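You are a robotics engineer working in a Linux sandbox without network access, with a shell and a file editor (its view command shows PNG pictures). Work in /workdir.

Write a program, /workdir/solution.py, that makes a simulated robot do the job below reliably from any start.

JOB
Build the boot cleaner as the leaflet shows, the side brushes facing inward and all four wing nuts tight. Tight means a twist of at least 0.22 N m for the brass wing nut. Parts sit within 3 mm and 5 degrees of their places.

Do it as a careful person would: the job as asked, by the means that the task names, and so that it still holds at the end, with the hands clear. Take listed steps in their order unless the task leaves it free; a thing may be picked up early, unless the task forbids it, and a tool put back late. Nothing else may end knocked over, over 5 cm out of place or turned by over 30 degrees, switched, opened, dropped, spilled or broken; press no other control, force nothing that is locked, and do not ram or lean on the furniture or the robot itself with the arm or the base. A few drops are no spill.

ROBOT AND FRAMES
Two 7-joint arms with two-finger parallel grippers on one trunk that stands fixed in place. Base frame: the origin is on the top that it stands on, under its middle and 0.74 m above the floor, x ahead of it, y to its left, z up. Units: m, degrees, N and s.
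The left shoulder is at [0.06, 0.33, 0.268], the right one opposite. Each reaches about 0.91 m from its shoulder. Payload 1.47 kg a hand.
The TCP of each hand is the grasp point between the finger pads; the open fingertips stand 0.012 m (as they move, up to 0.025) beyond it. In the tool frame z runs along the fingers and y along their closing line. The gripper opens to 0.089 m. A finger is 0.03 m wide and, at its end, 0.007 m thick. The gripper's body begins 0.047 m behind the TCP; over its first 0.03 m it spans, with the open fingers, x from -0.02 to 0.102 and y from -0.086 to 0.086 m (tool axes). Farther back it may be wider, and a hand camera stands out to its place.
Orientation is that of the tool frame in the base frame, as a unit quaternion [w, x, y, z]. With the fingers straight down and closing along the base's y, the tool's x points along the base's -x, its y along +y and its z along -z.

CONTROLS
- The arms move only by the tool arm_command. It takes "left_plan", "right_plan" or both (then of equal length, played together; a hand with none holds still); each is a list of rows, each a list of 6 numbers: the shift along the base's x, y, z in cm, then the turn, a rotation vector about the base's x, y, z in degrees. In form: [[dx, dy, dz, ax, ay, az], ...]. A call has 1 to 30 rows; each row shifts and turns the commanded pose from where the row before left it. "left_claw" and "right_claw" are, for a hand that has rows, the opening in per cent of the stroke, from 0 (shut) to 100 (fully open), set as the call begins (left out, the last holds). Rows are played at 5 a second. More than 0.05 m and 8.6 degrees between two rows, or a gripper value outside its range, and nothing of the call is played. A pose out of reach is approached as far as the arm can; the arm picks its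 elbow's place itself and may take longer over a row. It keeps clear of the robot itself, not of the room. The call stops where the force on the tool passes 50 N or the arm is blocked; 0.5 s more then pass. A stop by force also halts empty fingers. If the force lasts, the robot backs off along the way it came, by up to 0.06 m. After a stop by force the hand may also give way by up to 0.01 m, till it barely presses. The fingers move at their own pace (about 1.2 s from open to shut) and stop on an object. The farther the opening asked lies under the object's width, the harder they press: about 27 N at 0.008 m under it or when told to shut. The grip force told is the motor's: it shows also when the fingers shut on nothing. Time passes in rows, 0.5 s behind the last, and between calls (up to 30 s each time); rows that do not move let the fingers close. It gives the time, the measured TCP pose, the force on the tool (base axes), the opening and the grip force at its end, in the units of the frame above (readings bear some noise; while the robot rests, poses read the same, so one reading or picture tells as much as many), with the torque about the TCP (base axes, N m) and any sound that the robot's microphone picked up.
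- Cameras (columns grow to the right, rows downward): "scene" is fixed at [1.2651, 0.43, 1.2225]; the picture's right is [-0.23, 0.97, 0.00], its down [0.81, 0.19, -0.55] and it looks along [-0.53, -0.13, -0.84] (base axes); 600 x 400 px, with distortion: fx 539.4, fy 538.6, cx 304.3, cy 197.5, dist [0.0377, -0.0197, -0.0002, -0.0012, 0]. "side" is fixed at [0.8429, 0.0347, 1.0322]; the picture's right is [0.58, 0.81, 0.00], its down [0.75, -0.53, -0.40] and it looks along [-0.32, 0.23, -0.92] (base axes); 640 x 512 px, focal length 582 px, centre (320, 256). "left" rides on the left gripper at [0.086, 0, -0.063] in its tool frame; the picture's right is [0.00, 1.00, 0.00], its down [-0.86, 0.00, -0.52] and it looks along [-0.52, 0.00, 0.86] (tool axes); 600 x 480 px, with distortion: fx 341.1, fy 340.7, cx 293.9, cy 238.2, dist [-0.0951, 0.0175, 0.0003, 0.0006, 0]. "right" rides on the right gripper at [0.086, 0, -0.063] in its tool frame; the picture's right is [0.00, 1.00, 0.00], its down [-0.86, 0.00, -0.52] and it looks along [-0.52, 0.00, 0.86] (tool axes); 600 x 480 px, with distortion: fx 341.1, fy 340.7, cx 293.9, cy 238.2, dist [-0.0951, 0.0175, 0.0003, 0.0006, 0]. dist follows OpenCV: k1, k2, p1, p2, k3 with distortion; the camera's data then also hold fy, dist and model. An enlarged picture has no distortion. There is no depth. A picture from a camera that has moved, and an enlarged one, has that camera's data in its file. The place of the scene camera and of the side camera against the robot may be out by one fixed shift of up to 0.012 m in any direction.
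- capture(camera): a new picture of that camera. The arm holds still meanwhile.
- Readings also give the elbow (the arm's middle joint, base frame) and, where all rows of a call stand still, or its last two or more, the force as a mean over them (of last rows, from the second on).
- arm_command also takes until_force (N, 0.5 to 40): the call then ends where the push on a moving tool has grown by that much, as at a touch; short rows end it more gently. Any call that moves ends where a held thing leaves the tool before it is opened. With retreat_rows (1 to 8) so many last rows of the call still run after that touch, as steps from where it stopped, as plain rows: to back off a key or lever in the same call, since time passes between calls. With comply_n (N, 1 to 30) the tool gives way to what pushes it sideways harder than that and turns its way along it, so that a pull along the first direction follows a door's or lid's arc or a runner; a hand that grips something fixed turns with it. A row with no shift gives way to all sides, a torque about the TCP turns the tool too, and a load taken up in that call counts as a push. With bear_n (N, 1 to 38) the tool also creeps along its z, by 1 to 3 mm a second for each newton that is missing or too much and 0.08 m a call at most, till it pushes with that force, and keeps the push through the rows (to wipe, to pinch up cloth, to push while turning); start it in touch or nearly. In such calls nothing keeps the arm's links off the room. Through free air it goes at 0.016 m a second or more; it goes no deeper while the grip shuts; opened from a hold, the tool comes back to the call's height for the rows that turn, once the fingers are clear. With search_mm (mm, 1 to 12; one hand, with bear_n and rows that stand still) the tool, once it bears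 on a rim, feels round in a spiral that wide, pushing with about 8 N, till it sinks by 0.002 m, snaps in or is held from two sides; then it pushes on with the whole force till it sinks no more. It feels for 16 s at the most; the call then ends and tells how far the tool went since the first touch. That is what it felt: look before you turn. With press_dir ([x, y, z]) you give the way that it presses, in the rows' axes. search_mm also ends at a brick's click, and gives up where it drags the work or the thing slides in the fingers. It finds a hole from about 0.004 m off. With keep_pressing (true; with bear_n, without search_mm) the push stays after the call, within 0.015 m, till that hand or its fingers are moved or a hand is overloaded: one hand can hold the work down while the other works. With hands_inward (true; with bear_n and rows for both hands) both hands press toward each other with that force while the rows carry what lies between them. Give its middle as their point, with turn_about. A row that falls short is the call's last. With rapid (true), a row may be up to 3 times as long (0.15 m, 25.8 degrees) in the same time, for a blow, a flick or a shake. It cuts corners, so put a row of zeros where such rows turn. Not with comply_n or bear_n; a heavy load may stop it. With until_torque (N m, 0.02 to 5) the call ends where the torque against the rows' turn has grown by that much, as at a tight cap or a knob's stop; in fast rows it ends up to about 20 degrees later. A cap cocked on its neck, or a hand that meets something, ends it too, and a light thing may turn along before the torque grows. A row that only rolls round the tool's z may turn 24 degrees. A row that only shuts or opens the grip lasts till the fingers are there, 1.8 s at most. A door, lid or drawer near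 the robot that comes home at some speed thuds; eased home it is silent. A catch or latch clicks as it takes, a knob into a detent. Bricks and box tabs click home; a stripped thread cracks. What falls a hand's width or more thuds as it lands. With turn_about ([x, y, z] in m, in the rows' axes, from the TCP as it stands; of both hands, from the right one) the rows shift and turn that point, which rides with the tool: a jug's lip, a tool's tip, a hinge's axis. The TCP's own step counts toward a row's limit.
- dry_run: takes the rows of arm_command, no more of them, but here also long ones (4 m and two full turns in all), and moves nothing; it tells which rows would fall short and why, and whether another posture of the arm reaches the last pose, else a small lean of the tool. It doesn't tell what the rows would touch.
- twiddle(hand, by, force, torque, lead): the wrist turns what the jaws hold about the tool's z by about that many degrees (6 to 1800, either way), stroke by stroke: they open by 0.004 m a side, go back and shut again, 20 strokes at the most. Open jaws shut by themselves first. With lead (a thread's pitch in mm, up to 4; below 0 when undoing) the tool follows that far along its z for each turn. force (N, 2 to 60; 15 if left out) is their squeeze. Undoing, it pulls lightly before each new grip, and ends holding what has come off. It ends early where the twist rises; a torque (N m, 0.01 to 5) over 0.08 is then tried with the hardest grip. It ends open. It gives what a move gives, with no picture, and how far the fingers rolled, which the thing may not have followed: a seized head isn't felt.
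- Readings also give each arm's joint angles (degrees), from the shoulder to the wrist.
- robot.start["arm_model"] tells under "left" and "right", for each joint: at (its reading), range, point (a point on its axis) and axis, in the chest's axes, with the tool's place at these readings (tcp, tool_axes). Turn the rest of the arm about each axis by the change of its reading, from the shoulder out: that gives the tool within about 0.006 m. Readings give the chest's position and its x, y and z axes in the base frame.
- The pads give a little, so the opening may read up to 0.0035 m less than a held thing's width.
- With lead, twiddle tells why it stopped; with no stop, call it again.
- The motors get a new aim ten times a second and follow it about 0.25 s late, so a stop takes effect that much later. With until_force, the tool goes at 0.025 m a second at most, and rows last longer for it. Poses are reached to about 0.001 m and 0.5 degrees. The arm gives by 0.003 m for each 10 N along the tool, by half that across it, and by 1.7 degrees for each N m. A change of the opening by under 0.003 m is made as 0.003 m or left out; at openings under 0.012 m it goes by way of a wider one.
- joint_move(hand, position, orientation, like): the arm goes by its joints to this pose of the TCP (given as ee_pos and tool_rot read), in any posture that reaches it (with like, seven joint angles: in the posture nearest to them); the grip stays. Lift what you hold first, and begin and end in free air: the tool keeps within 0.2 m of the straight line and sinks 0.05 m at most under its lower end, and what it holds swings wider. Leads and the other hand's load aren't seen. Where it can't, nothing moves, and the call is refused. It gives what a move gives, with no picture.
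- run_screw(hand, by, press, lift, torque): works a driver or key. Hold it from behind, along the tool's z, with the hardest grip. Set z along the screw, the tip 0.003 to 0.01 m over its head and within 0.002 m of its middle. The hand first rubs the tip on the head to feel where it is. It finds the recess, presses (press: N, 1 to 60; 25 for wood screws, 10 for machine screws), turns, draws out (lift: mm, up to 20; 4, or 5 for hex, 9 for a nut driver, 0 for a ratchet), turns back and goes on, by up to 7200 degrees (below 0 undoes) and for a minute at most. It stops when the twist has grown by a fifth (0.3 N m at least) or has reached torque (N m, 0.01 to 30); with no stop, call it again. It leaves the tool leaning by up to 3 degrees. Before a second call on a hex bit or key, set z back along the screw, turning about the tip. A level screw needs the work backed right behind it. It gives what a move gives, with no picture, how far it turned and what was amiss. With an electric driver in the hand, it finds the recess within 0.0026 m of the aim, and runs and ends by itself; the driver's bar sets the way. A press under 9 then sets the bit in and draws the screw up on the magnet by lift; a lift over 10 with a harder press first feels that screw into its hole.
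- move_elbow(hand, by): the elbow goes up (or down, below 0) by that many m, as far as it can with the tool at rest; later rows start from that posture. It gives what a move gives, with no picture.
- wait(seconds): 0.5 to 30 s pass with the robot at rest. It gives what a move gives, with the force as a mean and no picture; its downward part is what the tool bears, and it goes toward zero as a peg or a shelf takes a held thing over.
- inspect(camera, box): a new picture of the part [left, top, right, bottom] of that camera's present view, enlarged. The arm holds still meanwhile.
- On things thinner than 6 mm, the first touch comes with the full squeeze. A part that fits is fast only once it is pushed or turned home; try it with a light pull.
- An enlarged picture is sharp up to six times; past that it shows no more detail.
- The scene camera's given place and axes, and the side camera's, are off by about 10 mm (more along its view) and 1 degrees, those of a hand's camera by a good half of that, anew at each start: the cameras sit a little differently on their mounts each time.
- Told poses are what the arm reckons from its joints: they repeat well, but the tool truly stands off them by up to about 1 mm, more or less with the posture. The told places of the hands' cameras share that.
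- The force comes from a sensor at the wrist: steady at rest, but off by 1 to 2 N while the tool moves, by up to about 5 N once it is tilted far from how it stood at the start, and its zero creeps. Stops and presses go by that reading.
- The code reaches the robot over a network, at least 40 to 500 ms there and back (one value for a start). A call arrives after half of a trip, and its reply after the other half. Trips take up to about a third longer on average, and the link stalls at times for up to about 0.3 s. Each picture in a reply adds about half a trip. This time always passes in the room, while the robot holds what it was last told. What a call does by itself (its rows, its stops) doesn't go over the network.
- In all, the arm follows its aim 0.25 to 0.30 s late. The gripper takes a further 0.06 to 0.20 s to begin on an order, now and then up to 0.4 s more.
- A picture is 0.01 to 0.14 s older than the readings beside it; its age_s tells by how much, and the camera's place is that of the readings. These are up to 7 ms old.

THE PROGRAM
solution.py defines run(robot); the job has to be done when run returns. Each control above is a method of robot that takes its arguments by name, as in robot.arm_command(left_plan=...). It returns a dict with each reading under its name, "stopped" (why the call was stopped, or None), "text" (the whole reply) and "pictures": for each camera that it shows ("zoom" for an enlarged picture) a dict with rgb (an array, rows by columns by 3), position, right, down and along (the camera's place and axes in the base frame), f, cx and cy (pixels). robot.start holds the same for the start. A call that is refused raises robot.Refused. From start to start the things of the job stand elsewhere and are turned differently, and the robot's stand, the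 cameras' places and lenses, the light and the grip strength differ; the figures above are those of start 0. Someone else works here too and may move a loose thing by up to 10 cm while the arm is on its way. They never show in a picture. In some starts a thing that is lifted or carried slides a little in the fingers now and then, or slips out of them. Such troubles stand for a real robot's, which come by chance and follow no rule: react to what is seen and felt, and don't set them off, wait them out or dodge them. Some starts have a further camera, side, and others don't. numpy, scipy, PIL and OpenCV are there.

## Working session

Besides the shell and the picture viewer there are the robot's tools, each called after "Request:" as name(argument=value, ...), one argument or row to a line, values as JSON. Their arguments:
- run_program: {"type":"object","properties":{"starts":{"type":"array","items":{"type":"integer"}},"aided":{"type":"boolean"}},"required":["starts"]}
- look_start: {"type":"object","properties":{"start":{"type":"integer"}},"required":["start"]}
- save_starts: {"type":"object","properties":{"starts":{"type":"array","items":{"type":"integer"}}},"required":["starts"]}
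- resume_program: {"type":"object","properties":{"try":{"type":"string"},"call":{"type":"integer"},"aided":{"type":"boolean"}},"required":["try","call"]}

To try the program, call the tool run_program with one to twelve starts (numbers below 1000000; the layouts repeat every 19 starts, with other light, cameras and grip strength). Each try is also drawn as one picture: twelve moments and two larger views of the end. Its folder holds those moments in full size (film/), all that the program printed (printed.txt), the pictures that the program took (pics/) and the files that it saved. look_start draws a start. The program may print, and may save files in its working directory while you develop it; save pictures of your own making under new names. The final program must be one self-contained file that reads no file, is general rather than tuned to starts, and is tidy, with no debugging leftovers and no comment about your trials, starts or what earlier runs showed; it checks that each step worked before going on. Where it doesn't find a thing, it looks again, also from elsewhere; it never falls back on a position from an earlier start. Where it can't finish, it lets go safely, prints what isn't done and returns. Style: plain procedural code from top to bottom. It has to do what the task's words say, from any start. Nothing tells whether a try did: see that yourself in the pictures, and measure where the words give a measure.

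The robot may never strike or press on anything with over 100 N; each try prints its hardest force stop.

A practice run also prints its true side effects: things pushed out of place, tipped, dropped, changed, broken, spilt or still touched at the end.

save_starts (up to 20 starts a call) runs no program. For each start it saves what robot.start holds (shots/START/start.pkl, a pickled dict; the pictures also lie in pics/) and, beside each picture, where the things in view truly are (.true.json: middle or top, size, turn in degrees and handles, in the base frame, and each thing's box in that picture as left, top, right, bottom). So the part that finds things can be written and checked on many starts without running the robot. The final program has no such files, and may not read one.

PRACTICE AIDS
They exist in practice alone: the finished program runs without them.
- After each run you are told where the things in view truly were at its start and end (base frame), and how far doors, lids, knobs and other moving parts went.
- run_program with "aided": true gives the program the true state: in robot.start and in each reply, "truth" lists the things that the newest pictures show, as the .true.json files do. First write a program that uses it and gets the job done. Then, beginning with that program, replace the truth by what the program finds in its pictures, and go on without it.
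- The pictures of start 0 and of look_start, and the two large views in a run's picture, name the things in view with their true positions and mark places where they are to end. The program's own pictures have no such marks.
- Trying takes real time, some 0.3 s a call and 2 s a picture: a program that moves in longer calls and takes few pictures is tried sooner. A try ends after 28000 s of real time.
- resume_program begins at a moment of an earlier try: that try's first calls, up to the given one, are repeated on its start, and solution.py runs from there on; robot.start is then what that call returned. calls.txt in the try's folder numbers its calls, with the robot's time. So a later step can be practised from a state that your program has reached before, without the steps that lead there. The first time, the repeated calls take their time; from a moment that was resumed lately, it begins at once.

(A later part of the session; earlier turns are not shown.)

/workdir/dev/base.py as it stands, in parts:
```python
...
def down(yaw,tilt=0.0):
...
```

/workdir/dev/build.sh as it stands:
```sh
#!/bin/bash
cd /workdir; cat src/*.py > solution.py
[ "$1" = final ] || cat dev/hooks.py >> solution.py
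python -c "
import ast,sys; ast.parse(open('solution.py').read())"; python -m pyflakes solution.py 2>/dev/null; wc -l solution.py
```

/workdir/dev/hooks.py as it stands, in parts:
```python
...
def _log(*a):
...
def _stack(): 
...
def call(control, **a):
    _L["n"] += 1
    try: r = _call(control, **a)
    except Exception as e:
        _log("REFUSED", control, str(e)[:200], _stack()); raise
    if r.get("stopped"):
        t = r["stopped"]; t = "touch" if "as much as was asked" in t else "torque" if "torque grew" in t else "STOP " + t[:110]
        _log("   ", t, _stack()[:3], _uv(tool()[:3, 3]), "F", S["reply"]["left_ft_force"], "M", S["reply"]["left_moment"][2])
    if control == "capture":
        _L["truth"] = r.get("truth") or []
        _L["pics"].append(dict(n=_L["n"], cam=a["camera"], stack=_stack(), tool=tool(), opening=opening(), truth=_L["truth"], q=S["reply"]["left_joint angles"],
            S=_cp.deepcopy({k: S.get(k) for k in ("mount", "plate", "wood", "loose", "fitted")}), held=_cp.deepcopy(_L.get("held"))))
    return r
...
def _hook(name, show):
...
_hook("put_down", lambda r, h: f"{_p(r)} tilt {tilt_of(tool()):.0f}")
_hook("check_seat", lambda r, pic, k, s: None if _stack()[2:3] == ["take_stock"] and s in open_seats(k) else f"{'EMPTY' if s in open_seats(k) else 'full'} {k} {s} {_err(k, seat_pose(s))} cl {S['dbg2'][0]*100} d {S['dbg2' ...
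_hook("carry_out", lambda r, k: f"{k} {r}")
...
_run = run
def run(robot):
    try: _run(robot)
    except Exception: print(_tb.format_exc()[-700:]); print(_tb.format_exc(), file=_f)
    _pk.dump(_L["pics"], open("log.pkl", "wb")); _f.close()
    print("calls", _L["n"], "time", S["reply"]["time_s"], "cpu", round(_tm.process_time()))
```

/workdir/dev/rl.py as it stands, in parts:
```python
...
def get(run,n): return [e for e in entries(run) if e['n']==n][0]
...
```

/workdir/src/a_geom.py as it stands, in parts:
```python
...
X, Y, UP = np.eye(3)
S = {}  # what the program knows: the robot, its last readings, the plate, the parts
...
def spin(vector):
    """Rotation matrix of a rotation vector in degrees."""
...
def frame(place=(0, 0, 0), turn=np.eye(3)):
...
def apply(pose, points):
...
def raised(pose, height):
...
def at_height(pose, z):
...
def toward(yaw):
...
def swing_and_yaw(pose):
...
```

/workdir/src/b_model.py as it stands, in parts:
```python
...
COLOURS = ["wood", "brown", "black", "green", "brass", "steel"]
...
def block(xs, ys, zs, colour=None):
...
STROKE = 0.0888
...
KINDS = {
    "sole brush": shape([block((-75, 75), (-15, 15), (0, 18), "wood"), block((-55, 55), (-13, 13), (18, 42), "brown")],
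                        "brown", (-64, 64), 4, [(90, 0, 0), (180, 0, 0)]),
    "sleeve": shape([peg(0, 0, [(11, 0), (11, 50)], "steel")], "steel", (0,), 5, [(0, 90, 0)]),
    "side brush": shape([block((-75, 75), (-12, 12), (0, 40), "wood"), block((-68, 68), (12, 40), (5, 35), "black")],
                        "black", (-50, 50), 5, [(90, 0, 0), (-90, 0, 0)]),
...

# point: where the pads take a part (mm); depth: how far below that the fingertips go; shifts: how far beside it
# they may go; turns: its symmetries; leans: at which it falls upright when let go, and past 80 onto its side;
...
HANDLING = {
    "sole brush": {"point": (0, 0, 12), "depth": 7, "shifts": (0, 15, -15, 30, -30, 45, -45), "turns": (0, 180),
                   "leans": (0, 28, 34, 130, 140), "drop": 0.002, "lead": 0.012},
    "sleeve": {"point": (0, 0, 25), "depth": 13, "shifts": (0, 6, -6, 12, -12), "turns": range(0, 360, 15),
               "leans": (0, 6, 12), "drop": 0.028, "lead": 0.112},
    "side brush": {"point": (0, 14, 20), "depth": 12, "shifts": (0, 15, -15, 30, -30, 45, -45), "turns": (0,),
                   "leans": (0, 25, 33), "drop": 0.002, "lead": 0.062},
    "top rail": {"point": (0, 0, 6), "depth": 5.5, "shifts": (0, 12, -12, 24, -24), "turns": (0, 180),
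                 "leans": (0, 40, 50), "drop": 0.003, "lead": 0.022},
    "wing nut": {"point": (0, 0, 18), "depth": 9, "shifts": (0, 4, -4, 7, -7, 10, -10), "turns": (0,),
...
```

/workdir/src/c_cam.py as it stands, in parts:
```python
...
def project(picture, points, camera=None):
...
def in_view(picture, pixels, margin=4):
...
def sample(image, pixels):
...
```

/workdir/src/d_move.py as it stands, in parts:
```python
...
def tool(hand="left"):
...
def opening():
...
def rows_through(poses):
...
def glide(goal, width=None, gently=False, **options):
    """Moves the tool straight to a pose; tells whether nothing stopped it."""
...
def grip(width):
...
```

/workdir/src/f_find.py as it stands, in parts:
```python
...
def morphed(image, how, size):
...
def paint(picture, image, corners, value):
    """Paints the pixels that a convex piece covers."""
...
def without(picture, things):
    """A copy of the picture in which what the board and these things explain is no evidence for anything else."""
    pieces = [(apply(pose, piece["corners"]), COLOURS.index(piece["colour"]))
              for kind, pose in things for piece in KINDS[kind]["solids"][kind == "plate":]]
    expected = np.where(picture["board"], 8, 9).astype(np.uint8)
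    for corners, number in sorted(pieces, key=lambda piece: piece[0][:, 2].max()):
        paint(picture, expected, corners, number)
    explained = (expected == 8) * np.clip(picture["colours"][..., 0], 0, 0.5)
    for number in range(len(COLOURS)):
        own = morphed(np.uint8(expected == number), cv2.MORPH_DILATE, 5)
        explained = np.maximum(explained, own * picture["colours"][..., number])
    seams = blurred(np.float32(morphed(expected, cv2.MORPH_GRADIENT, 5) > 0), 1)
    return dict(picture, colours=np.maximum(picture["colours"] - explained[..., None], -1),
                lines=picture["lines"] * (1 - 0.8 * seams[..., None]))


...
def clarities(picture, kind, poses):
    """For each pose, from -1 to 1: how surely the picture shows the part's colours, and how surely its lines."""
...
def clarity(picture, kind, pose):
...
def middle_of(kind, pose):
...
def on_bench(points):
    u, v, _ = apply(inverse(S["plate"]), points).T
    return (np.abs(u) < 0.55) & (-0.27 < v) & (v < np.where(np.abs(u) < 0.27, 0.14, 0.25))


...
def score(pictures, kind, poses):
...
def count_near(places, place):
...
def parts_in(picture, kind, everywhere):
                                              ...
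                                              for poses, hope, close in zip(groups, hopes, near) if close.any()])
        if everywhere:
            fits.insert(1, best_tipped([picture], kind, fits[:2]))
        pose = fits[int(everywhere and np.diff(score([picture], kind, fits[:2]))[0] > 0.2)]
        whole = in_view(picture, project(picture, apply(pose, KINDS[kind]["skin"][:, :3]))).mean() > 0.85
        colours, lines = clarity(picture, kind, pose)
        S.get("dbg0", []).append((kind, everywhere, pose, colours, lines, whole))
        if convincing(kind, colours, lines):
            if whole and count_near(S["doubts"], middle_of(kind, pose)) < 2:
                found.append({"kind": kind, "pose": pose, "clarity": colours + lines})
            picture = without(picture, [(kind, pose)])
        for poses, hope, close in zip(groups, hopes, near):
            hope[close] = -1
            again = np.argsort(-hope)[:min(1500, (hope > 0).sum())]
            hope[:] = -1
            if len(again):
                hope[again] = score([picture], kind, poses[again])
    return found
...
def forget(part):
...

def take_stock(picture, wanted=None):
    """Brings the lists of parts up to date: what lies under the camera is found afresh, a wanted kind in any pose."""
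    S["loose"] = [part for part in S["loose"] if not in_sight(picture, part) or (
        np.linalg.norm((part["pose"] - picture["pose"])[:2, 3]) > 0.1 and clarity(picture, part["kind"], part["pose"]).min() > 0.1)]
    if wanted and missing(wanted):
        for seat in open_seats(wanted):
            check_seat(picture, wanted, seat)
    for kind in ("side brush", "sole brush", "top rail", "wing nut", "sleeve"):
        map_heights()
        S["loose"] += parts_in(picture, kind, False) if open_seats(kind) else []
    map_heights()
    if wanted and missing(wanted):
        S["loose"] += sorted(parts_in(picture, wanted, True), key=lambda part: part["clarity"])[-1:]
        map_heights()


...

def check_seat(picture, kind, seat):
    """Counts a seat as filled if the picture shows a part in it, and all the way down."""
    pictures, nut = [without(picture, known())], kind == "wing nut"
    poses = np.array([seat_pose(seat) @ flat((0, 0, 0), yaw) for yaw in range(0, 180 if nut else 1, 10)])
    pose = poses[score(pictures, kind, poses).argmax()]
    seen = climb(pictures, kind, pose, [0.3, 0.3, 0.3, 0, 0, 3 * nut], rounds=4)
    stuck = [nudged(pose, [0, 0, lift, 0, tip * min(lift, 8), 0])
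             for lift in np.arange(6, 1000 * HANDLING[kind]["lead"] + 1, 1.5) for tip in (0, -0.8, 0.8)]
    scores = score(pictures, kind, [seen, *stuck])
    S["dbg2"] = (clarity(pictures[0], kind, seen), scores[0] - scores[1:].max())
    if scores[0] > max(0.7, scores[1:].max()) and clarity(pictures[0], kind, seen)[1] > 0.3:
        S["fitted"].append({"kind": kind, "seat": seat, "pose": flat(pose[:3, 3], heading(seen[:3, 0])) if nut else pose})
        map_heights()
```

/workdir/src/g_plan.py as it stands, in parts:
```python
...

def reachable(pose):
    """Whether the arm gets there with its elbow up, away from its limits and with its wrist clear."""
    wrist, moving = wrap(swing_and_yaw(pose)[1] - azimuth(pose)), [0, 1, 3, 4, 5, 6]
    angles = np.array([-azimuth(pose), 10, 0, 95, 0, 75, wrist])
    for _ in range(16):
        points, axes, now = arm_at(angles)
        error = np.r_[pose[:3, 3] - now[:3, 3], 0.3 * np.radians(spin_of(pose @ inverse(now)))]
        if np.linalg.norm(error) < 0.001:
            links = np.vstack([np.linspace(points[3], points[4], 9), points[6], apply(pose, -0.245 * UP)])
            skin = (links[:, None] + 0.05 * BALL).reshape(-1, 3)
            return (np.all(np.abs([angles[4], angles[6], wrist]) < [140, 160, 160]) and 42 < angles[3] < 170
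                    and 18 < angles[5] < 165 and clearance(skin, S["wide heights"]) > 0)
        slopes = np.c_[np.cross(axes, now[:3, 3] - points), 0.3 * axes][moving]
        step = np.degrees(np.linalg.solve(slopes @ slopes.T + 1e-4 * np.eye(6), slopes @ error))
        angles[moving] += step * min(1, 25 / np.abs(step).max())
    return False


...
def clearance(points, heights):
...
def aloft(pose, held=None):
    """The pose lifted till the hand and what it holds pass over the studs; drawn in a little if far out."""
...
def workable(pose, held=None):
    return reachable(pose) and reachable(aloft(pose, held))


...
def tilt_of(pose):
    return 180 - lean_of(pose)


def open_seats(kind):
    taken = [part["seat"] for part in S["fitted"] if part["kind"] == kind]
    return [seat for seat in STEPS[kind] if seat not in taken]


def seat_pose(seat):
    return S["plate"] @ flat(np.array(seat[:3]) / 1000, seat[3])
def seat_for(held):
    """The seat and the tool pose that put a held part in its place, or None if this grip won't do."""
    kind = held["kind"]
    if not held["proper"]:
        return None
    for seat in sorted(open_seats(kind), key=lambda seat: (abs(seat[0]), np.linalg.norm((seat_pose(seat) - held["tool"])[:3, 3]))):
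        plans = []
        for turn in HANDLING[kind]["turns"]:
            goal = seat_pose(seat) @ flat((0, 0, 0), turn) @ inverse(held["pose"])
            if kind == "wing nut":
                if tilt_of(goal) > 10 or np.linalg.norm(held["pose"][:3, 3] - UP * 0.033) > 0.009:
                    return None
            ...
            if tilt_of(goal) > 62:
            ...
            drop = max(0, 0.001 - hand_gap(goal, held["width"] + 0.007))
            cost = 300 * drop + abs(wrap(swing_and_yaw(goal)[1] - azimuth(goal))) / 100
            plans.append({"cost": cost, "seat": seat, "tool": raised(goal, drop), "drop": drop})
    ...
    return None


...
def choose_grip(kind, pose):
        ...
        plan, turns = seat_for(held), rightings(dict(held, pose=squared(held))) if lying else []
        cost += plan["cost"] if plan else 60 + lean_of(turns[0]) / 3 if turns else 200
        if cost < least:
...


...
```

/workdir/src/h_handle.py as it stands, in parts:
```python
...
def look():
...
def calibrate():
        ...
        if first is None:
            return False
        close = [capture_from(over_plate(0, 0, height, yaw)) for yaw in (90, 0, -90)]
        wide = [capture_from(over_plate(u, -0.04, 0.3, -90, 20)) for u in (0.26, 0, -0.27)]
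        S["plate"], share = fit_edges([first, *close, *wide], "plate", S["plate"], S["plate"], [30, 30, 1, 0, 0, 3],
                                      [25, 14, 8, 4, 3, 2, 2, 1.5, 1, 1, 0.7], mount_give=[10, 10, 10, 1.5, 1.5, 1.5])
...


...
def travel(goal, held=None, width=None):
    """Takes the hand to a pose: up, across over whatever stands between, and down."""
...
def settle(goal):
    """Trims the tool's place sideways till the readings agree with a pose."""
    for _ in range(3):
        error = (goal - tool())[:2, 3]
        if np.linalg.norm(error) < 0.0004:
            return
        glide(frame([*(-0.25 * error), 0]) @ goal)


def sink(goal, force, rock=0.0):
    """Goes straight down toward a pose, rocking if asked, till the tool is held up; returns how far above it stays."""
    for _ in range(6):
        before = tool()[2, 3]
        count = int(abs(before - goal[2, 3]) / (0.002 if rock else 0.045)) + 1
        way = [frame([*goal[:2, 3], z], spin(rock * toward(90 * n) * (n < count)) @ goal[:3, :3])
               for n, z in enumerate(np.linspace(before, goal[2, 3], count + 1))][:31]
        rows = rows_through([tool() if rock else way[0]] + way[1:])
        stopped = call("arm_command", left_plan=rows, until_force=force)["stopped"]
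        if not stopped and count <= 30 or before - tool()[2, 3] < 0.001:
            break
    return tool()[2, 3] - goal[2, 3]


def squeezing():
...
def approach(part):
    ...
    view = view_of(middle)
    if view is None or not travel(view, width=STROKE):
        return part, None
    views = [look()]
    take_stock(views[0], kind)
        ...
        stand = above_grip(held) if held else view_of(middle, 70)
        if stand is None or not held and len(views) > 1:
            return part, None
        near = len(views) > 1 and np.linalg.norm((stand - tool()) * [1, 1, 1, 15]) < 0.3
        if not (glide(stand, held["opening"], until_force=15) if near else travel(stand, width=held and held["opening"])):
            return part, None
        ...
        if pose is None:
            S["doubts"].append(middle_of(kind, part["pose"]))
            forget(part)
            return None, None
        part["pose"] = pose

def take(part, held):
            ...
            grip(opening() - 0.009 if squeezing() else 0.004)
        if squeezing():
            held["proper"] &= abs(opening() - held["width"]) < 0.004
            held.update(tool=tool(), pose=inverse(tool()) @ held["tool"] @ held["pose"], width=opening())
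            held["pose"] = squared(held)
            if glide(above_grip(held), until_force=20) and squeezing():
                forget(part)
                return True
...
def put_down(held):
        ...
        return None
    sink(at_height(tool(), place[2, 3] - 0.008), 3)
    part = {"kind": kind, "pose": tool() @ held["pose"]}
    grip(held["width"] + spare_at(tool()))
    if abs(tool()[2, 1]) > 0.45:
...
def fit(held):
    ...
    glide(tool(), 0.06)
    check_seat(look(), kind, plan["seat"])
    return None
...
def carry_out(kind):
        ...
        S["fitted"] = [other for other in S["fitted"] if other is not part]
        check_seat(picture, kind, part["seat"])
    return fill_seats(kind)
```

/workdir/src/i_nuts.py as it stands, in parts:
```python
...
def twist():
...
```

```bash
cd /workdir && cat > dev/ed.py <<'EOF'
def ed(name,*pairs):
    import glob
    f=glob.glob(f'/workdir/src/{name}*.py')[0] if len(name)==1 else name; s=open(f).read()
    for a,b in zip(pairs[::2],pairs[1::2]):
        assert s.count(a)==1,(name,s.count(a),a[:80]); s=s.replace(a,b)
    open(f,'w').write(s)
EOF
cp -r src tmp/src_bak4; cd dev; python - <<'EOF'
from ed import ed
ed('b','''"leans": (0, 28, 34, 130, 140), "drop": 0.002''','''"leans": (0, 28, 34, 130, 140), "drop": 0.005''',
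 '''"leans": (0, 25, 33), "drop": 0.002''','''"leans": (0, 25, 33), "drop": 0.005''',
 '''"shifts": (0, 12, -12, 24, -24), "turns": (0, 180),
                 "leans": (0, 40, 50), "drop": 0.003''','''"shifts": (0, 12, -12, 24, -24, 66, -66), "turns": (0, 180),
                 "leans": (0, 40, 50), "drop": 0.005''',
 '"drop": 0.028','"drop": 0.031',
 '''# point: where''','''LABEL = block((-417, -296), (-191, -173), (-8.1, -8), "steel")  # the white one on the board's corner

# point: where''')
ed('f','''    pieces = [(apply(pose, piece["corners"]), COLOURS.index(piece["colour"]))
              for kind, pose in things for piece in KINDS[kind]["solids"][kind == "plate":]]
    expected = np.where(picture["board"], 8, 9).astype(np.uint8)
    for corners, number in sorted(pieces, key=lambda piece: piece[0][:, 2].max()):
        paint(picture, expected, corners, number)
    explained = (expected == 8) * np.clip(picture["colours"][..., 0], 0, 0.5)
    for number in range(len(COLOURS)):
        own = morphed(np.uint8(expected == number), cv2.MORPH_DILATE, 5)
        explained = np.maximum(explained, own * picture["colours"][..., number])
''','''    pieces = [(pose, piece) for kind, pose in things for piece in KINDS[kind]["solids"][kind == "plate":]]
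    pieces = [(apply(pose, piece["corners"]), COLOURS.index(piece["colour"])) for pose, piece in pieces + [(S["plate"], LABEL)]]
    expected = np.where(picture["board"], 8, 9).astype(np.uint8)
    covered = np.zeros((len(COLOURS), *expected.shape), np.uint8)
    for corners, number in sorted(pieces, key=lambda piece: piece[0][:, 2].max()):
        paint(picture, expected, corners, number)
        paint(picture, covered[number], corners, 1)
    explained = (expected == 8) * np.clip(picture["colours"][..., 0], 0, 0.5)
    for number, own in enumerate(covered):
        explained = np.maximum(explained, morphed(own, cv2.MORPH_DILATE, 5) * picture["colours"][..., number])
''',
'(-0.27 < v)','(-0.245 < v)',
'''            if whole and count_near(S["doubts"], middle_of(kind, pose)) < 2:
''','''            others = [middle_of(kind, part["pose"]) for part in S["fitted"] + S["loose"] + found if part["kind"] == kind]
            if whole and count_near(S["doubts"] + 2 * others, middle_of(kind, pose)) < 2:
''',
'''def check_seat(picture, kind, seat):
    """Counts a seat as filled if the picture shows a part in it, and all the way down."""''',
'''def check_seat(picture, kind, seat, felt=False):
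    """Counts a seat as filled if the picture shows a part all the way down in it, or doesn't belie what was felt."""''',
'''    S["dbg2"] = (clarity(pictures[0], kind, seen), scores[0] - scores[1:].max())
    if scores[0] > max(0.7, scores[1:].max()) and clarity(pictures[0], kind, seen)[1] > 0.3:
''','''    (colours, lines), ahead = clarity(pictures[0], kind, seen), scores[0] - scores[1:].max()
    S["dbg2"] = (np.array([colours, lines]), ahead)
    if colours > -0.3 and ahead > -0.3 if felt else colours > 0.12 and lines > 0.3 and ahead > 0:
''')
ed('g','''def reachable(pose):
    """Whether the arm gets there with its elbow up, away from its limits and with its wrist clear."""''',
'''def stretch(pose):
    """How far the upper arm leans out for a pose, elbow up; 180 where a joint's limit is near or the wrist isn't clear."""''',
'''            return (np.all(np.abs([angles[4], angles[6], wrist]) < [140, 160, 160]) and 42 < angles[3] < 170
                    and 18 < angles[5] < 165 and clearance(skin, S["wide heights"]) > 0)
''','''            fine = np.all(np.abs([angles[4], angles[6], wrist]) < [140, 160, 160]) and 42 < angles[3] < 170
            return angles[1] if fine and 18 < angles[5] < 165 and clearance(skin, S["wide heights"]) > 0 else 180
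''',
'''    return False


def cells''','''    return 180


def reachable(pose, most=62):
    """Whether the arm gets there with its upper part steep enough to pass over the leaflet's stand."""
    return stretch(pose) < most


def cells''',
'return reachable(pose) and reachable(aloft(pose, held))','return reachable(pose, 69) and reachable(aloft(pose, held), 66)',
'''cost = 300 * drop + abs''','''cost = 8 * (drop / HANDLING[kind]["drop"]) ** 2 + abs''',
'''        cost += plan["cost"] if plan else''','''        cost += 5 * max(0, stretch(held["tool"]) - 58)
        cost += plan["cost"] if plan else''')
ed('h','''        count = int(abs(before - goal[2, 3]) / (0.002 if rock else 0.045)) + 1
        way = [frame([*goal[:2, 3], z], spin(rock * toward(90 * n) * (n < count)) @ goal[:3, :3])
               for n, z in enumerate(np.linspace(before, goal[2, 3], count + 1))][:31]
        rows = rows_through([tool() if rock else way[0]] + way[1:])
        stopped = call("arm_command", left_plan=rows, until_force=force)["stopped"]
        if not stopped and count <= 30 or before - tool()[2, 3] < 0.001:
            break
''','''        lifts = np.r_[0, np.cumsum([0.002] * (29 if rock else slow) + [0.04] * 9 * (not rock))]
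        lifts = [*lifts[lifts < max(before - goal[2, 3] - 0.0005, 1e-6)], before - goal[2, 3]][::-1]
        way = [frame(goal[:3, 3] + UP * lift, spin(rock * toward(90 * n) * (lift > 0)) @ goal[:3, :3])
               for n, lift in enumerate(lifts)]
        rows = rows_through([tool() if rock else way[0]] + way[1:])
        if not call("arm_command", left_plan=rows, until_force=force)["stopped"] or before - tool()[2, 3] < 0.001:
            break
''',
'def sink(goal, force, rock=0.0):','def sink(goal, force, slow=3, rock=0.0):',
'''    """Goes straight down toward a pose, rocking if asked, till the tool is held up; returns how far above it stays."""''',
'''    """Goes straight down toward a pose, the last rows slow, till the tool is held up; returns how far above it stays."""''',
'''    sink(at_height(tool(), place[2, 3] - 0.008), 3)
    part = {"kind": kind, "pose": tool() @ held["pose"]}
''','''    sink(at_height(tool(), place[2, 3] - 0.008), 3, slow=10)
    part = {"kind": kind, "pose": tool() @ held["pose"]}
    glide(raised(tool(), 0.0007 + 0.007 * abs(tool()[2, 1])))
''',
'check_seat(look(), kind, plan["seat"])','check_seat(look(), kind, plan["seat"], felt=True)',
'check_seat(picture, kind, part["seat"])','check_seat(picture, kind, part["seat"], felt=True)',
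'''            if squeezing():
                sink(held["tool"], 4)
        grip(held["opening"])
''','''            if squeezing():
                sink(held["tool"], 4)
        else:
            doubt(part)
        grip(held["opening"])
''',
'''            S["doubts"].append(middle_of(kind, part["pose"]))
            forget(part)
            return None, None
''','''            doubt(part)
            return None, None
''',
'''    if view is None or not travel(view, width=STROKE):
        return part, None
''','''    if view is None:
        doubt(part)
    if view is None or not travel(view, width=STROKE):
        return None, None
''',
'''        if stand is None or not held and len(views) > 1:
            return part, None
''','''        if stand is None or not held and len(views) > 1:
            doubt(part)
            return None, None
''')
ed('f','''def take_stock(''','''def doubt(part):
    """Forgets a part that turned out not to be where it seemed; a place doubted twice is passed over."""
    S["doubts"].append(middle_of(part["kind"], part["pose"]))
    forget(part)


def take_stock(''')
ed('i','''    for _ in range(3):
        call("arm_command", left_plan=[[0.0, 0.0, 0.0, 0.0, 0.0, -3.0]] * 30, until_torque=0.55)
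        if twist() - idle > 0.3 or S["reply"]["left_joint angles"][6] < -70:
            break
''','''    call("arm_command", left_plan=[[0.0, 0.0, 0.0, 0.0, 0.0, -3.0]] * 30, until_torque=0.25)
    for _ in range(12):
        if twist() - idle > 0.4 or not squeezing():
            break
        call("arm_command", left_plan=[[0.0, 0.0, 0.0, 0.0, 0.0, -3.0]] * 2)
''')
ed('hooks.py','''def run(robot):''','''_hook("lower", lambda r, g, *a: f"{r} short {(tool()-g)[:3,3]*1e3} q {S['reply']['left_joint angles']}" if _stack()[:1] == ["take"] and (abs((tool()-g)[2,3]) > 0.0015 or S['reply']['left_joint angles'][1] > 58) else None)
def run(robot):''',
'''    if control == "capture":''','''    if _stack()[:1] == ["tighten"]: _log("    turn", f"yaw {swing_and_yaw(tool())[1]:.1f} M {S['reply']['left_moment'][2]} o {opening()} G {S['reply']['left_gripper_force']}", r["text"][:300].replace("\\n"," ") if r.get("stopped") else "")
    if control == "capture":''',
'''None if _stack()[2:3] == ["take_stock"] and s in open_seats(k)''','''None if _stack()[:1] == ["take_stock"] and s in open_seats(k) and S['dbg2'][0][0] < 0.05''')
EOF
cd ..; grep -n "_stack()" dev/hooks.py | cut -c1-120; sed -n '/^def sink/,/^def squeezing/p' src/h_handle.py; OMP_NUM_THREADS=1 python tmp/t12.py 0 1 3 8 10 &  OMP_NUM_THREADS=1 python tmp/t12.py 2 5 6 9 ; wait
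```

```text
11:def _stack(): 
22:        _log("REFUSED", control, str(e)[:200], _stack()); raise
25:        _log("   ", t, _stack()[:3], _uv(tool()[:3, 3]), "F", S["reply"]["left_ft_force"], "M", S["reply"]["left_mome
26:    if _stack()[:1] == ["tighten"]: _log("    turn", f"yaw {swing_and_yaw(tool())[1]:.1f} M {S['reply']['left_moment'
29:        _L["pics"].append(dict(n=_L["n"], cam=a["camera"], stack=_stack(), tool=tool(), opening=opening(), truth=_L["
65:_hook("check_seat", lambda r, pic, k, s: None if _stack()[:1] == ["take_stock"] and s in open_seats(k) and S['dbg2'][
71:_hook("lower", lambda r, g, *a: f"{r} short {(tool()-g)[:3,3]*1e3} q {S['reply']['left_joint angles']}" if _stack()[:
def sink(goal, force, slow=3, rock=0.0):
    """Goes straight down toward a pose, the last rows slow, till the tool is held up; returns how far above it stays."""
    for _ in range(6):
        before = tool()[2, 3]
        lifts = np.r_[0, np.cumsum([0.002] * (29 if rock else slow) + [0.04] * 9 * (not rock))]
        lifts = [*lifts[lifts < max(before - goal[2, 3] - 0.0005, 1e-6)], before - goal[2, 3]][::-1]
        way = [frame(goal[:3, 3] + UP * lift, spin(rock * toward(90 * n) * (lift > 0)) @ goal[:3, :3])
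               for n, lift in enumerate(lifts)]
        rows = rows_through([tool() if rock else way[0]] + way[1:])
        if not call("arm_command", left_plan=rows, until_force=force)["stopped"] or before - tool()[2, 3] < 0.001:
            break
    return tool()[2, 3] - goal[2, 3]


def squeezing():
0  D D D D| D/18 D/18 D/18 D/18| Dp-15 D| D Dp30| R>22@68 R>22@68 D R>22@68 D D R>22@68 D 6
2  D D D D| D/18 D/18 D/18 Dp15/12| D Dp30| Rp14r-17i>0@15 D D| R>22@68 D R>22@68 D Rp-30>11@49 D R>22@68 D 8
1  D D D D| D/18 D/18 Dp15 D/18| Dp30 D| Rp14r-17i>0@15 D D| R>22@68 Fp15i>90@15 Fp-15i>90@15 R>22@68 R>22@68 D D R>22@68 D D 10
5  D D D D| D/18 D/18 D/18 Dp15| Dp30 D| Rp14r-17i>0@15 D D| R>22@68 D Fi>90@0 R>22@68 D D R>22@68 D 8
6  D D D D| D/18 D/18 D/18 Dp-15/12| D D| D D| R>22@68 R>22@68 D R>22@68 D D R>22@68 D 8
9  D D D D| D/18 D/18 Dp15/12 D/18| D Dp30| Rp14r-17i>0@15 D D| R>22@68 R>22@68 D Rp-30>11@49 D R>22@68 D D 8
3  D D D Rp-15>0@15 D| D/18 D/18 Dp15/12 D/18| D Dp15| Rp14r-17i>0@15 D D| R>22@68 D R>22@68 D Fp30i>90@30 R>22@68 D Fp30i>90@30 F>90@0 R>22@68 D 18
8  D D D D| D/18 D/18 D/18 Dp15| D D| Rp14r-17i>0@15 D D| R>22@68 D R>22@68 D Fp30>90@30 R>22@68 D R>22@68 D 11
10  D D D D| D/18 D/18 Dp15/12 D/18| Dp30 D| Rp14r-17i>0@15 D D| R>22@68 R>22@68 D R>22@68 D D Rp-30>11@49 D 9
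```

```bash
cd /workdir/dev && python - <<'EOF'
from ed import ed
ed('h','''        before = tool()[2, 3]
        lifts = np.r_[0, np.cumsum([0.002] * (29 if rock else slow) + [0.04] * 9 * (not rock))]
        lifts = [*lifts[lifts < max(before - goal[2, 3] - 0.0005, 1e-6)], before - goal[2, 3]][::-1]
        way = [frame(goal[:3, 3] + UP * lift, spin(rock * toward(90 * n) * (lift > 0)) @ goal[:3, :3])
               for n, lift in enumerate(lifts)]
        rows = rows_through([tool() if rock else way[0]] + way[1:])
        if not call("arm_command", left_plan=rows, until_force=force)["stopped"] or before - tool()[2, 3] < 0.001:
            break
''','''        height = (tool() - goal)[2, 3]
        lifts = np.cumsum([0] + ([max(0.002, height / 29)] * 29 if rock else [0.002] * slow + [0.04] * 9))
        way = [frame(goal[:3, 3] + UP * lift, spin(rock * toward(90 * n) * (lift > 0)) @ goal[:3, :3])
               for n, lift in enumerate(lifts[lifts < max(height - 0.0005, 1e-6)][::-1])]
        rows = rows_through([tool() if rock else raised(goal, height)] + way)
        if not call("arm_command", left_plan=rows, until_force=force)["stopped"] or (tool() - goal)[2, 3] > height - 0.001:
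            break
''')
EOF
cd ..; dev/build.sh; OMP_NUM_THREADS=1 python tmp/t19.py tmp/a.png sleeve 017_start0:278 017_start0:281 017_start4:280 017_start4:296 017_start9:231 017_start9:242 017_start0:270 017_start4:314
```

```text
1592 solution.py
017_start0:278 side brush False [-325.   17.   11.] 0 0.56 0.72 False
017_start0:278 side brush False [-104.  -77.   17.] 90 -0.3 0.37 False
017_start0:278 side brush False [-322.   44.   11.] 0 -0.03 0.22 False
017_start0:278 top rail False [-396.   20.   -4.] 0 0.6 0.7 False
017_start0:278 sleeve False [-366.   32.   16.] 0 0.48 0.36 False
017_start0:281 side brush False [-329.  -77.   17.] 90 0.12 0.29 False
017_start0:281 top rail False [-404.   14.    3.] 0 0.86 0.42 False
017_start0:281 sleeve False [-323. -232.    7.] 0 0.86 0.17 True
017_start0:281 sleeve False [-291. -186.   16.] 0 -0.11 0.32 False
017_start0:281 sleeve True [-294. -134.   24.] 81 0.0 0.92 False
017_start4:280 side brush False [ 87. 102.  18.] 90 -0.07 0.14 False
017_start4:280 sleeve False [-123. -193.   17.] 0 0.8 -0.01 True
017_start4:280 sleeve False [ -38. -211.    8.] 0 0.85 0.11 True
017_start4:280 sleeve True [-239.   52.    3.] 90 0.0 0.82 True
017_start4:280 sleeve True [-165. -250.   -6.] 90 0.88 0.2 True
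017_start4:296 side brush False [-287.  -26.   12.] 0 0.04 0.35 False
017_start4:296 side brush False [-320.   95.   18.] 90 0.0 0.0 False
017_start4:296 side brush False [-139.  -65.   12.] 0 0.02 0.17 True
017_start4:296 sleeve False [-403. -226.    8.] 0 0.94 0.12 True
017_start9:231 side brush False [-66.  52.  26.] 90 0.15 0.1 False
017_start9:231 sleeve False [-370. -146.   17.] 0 0.7 0.21 True
017_start9:231 sleeve False [-349. -139.   17.] 0 0.59 0.22 True
017_start9:231 sleeve True [-189.    9.   18.] 26 0.0 0.79 True
017_start9:231 sleeve True [-489.   17.   -6.] 90 -0.08 0.71 True
017_start9:242 sleeve False [-324. -117.   17.] 0 0.44 0.25 True
017_start9:242 sleeve False [-303. -109.   17.] 0 0.42 0.21 True
017_start9:242 sleeve True [-219.  -13.   21.] 26 0.0 0.77 True
017_start9:242 sleeve True [-515.   24.   -6.] 90 -0.11 0.68 True
017_start9:242 sleeve True [-222.  -15.   28.] 32 0.0 0.79 True
017_start0:270 sleeve False [-132. -194.   16.] 0 0.84 0.01 True
017_start0:270 sleeve False [ -99. -192.   16.] 0 0.78 0.01 True
017_start0:270 sleeve False [-120.   50.   24.] 0 0.04 0.24 True
017_start0:270 sleeve False [ -19. -198.   16.] 0 0.61 -0.05 True
017_start0:270 sleeve True [-277.   80.    2.] 90 0.0 0.82 True
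017_start4:314 side brush False [-306.  139.   12.] 0 0.0 0.0 False
017_start4:314 top rail False [-392.  -10.   -3.] 0 -0.12 0.42 True
```

```bash
cd /workdir/dev && python - <<'EOF'
from ed import ed
ed('f','hopes = [score([picture], kind, poses) for poses in groups]','hopes = [promise(picture, kind, poses) for poses in groups]',
'hope[again] = score([picture], kind, poses[again])','hope[again] = promise(picture, kind, poses[again])',
'''def parts_in(''','''def promise(picture, kind, poses):
    """The score of rough poses, in which lines count only where the colours speak for the part, too."""
    colours, lines = clarities(picture, kind, poses)
    return colours + 2 * lines * (colours > 0.03)


def parts_in(''')
EOF
cd ..; dev/build.sh; OMP_NUM_THREADS=1 python tmp/t19.py tmp/a.png sleeve 017_start0:278 017_start0:281 017_start4:280 017_start4:296 017_start9:231 017_start9:242 017_start0:270 017_start4:314 | grep "sleeve True"
```

```text
1598 solution.py
017_start0:278 sleeve True [-381.   55.    2.] 90 0.39 0.46 False
017_start0:281 sleeve True [-325. -224.   14.] 88 0.07 0.5 True
017_start0:281 sleeve True [-295. -188.   28.] 35 -0.09 0.63 False
017_start4:280 sleeve True [-165. -250.   -6.] 90 0.88 0.2 True
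017_start4:280 sleeve True [ -61. -257.   -6.] 90 0.79 0.17 True
017_start4:280 sleeve True [ -48. -184.   40.] 23 0.0 0.74 True
017_start9:242 sleeve True [-313.   95.    3.] 90 -0.02 0.22 True
017_start0:270 sleeve True [-198. -261.   -7.] 90 0.82 0.06 True
```

View /workdir/tmp/a.png

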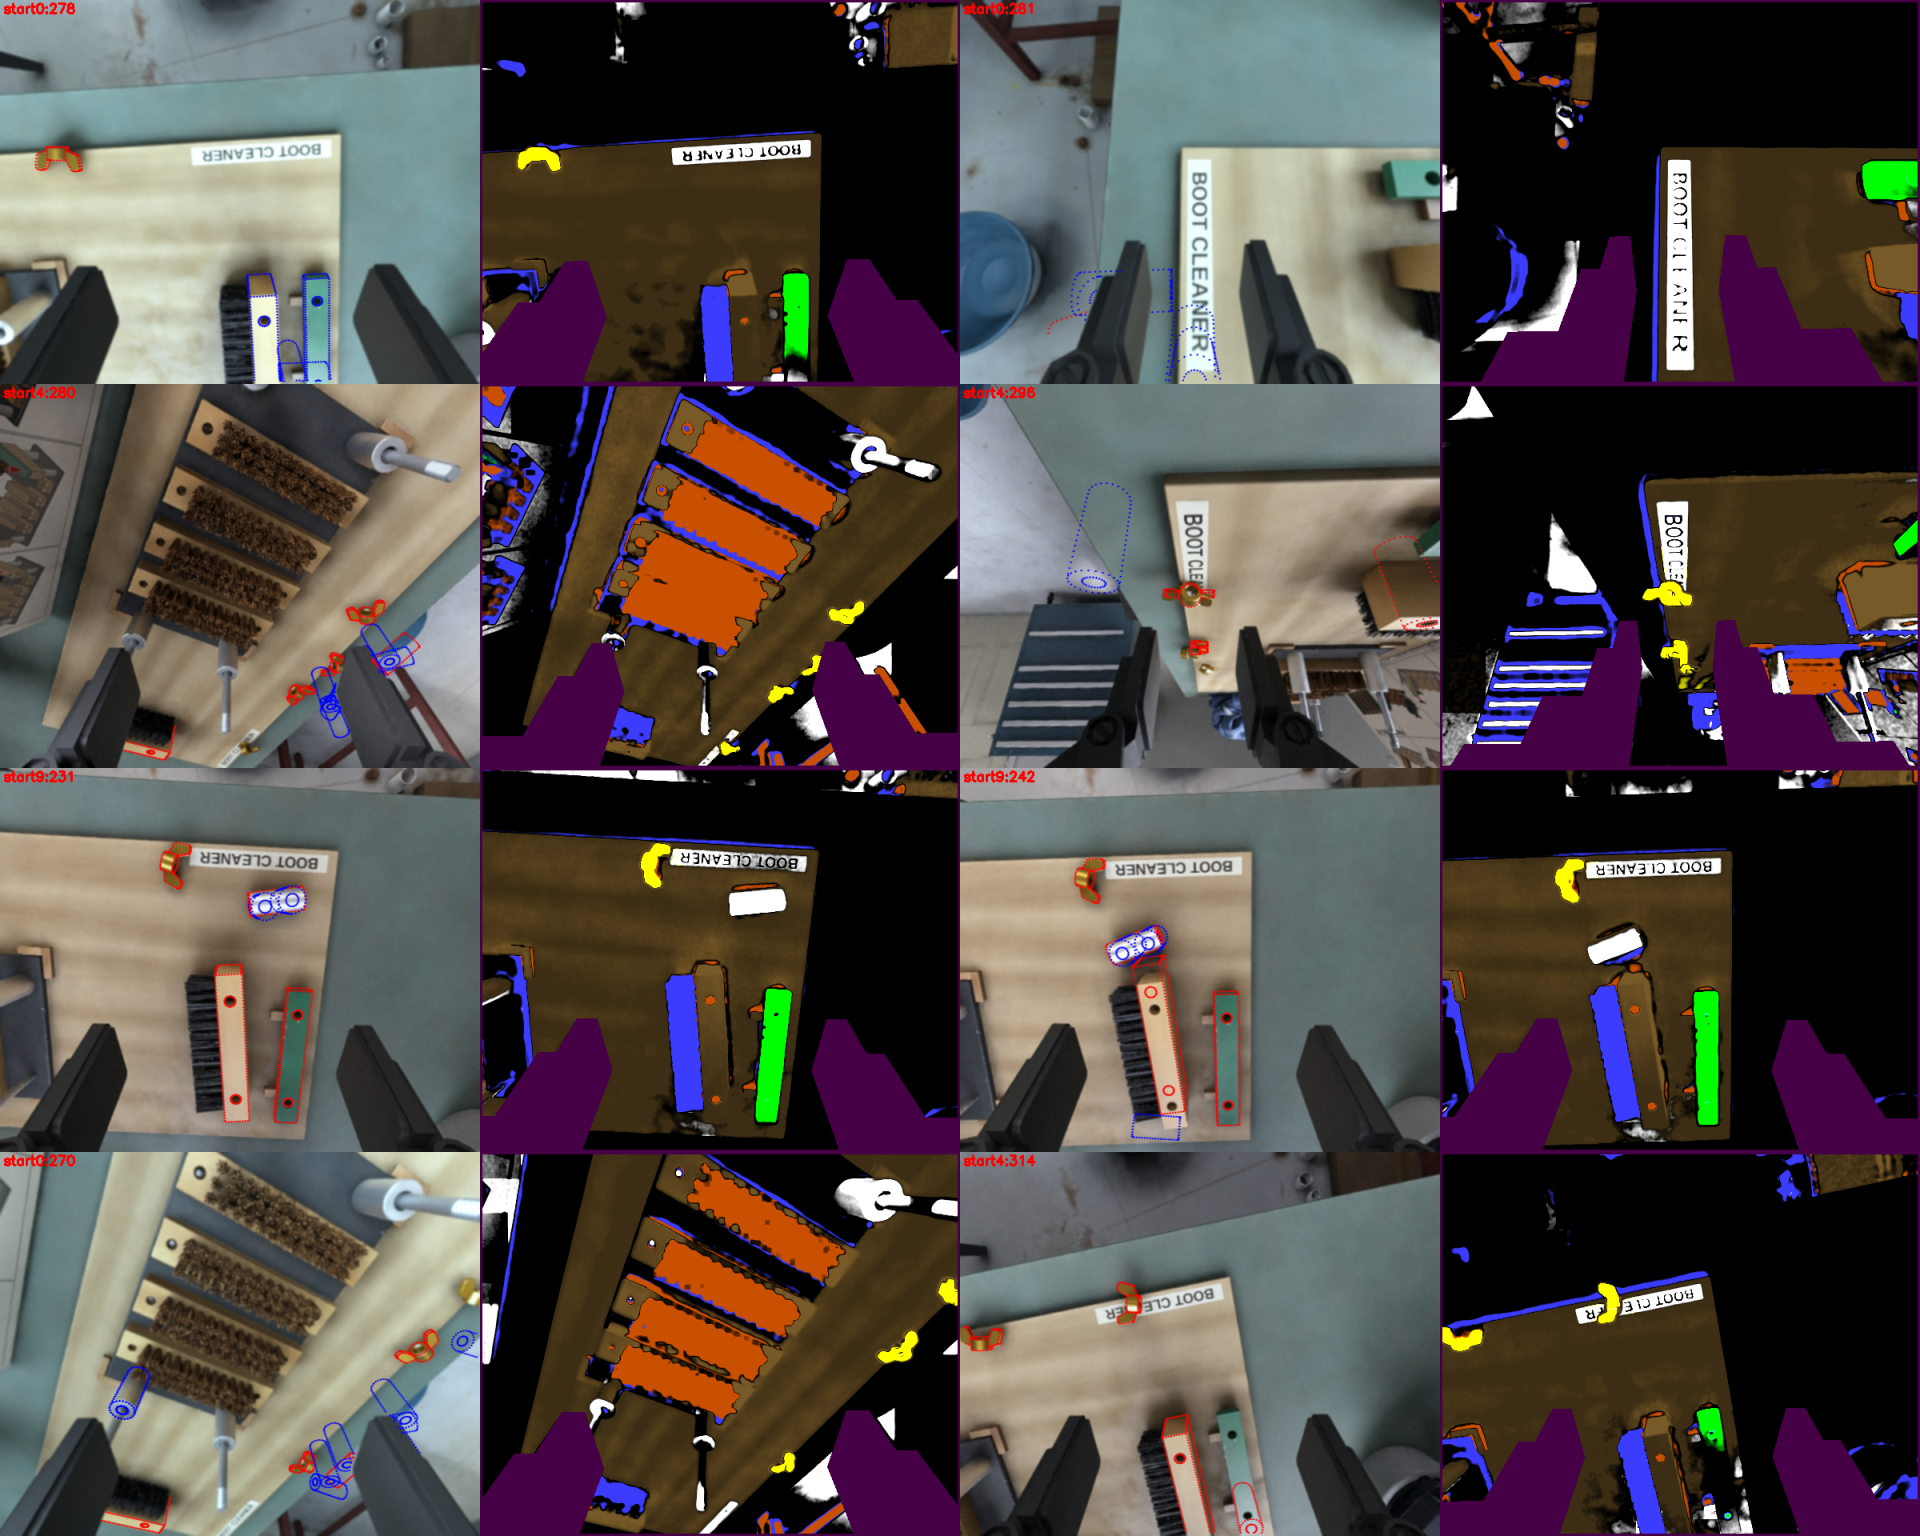

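```bash
cd /workdir/dev && python - <<'EOF'
from ed import ed
ed('f','''        whole = in_view(picture, project(picture, apply(pose, KINDS[kind]["skin"][:, :3]))).mean() > 0.85
''','''        skin = project(picture, apply(pose, KINDS[kind]["skin"][:, :3]))
        whole = in_view(picture, skin).mean() > 0.85 and sample(picture["clear"], skin).mean() > 0.6
''','if whole and count_near','if whole and on_bench(pose[:3, 3]) and count_near')
EOF
cd ..; dev/build.sh
```

```text
1599 solution.py
```

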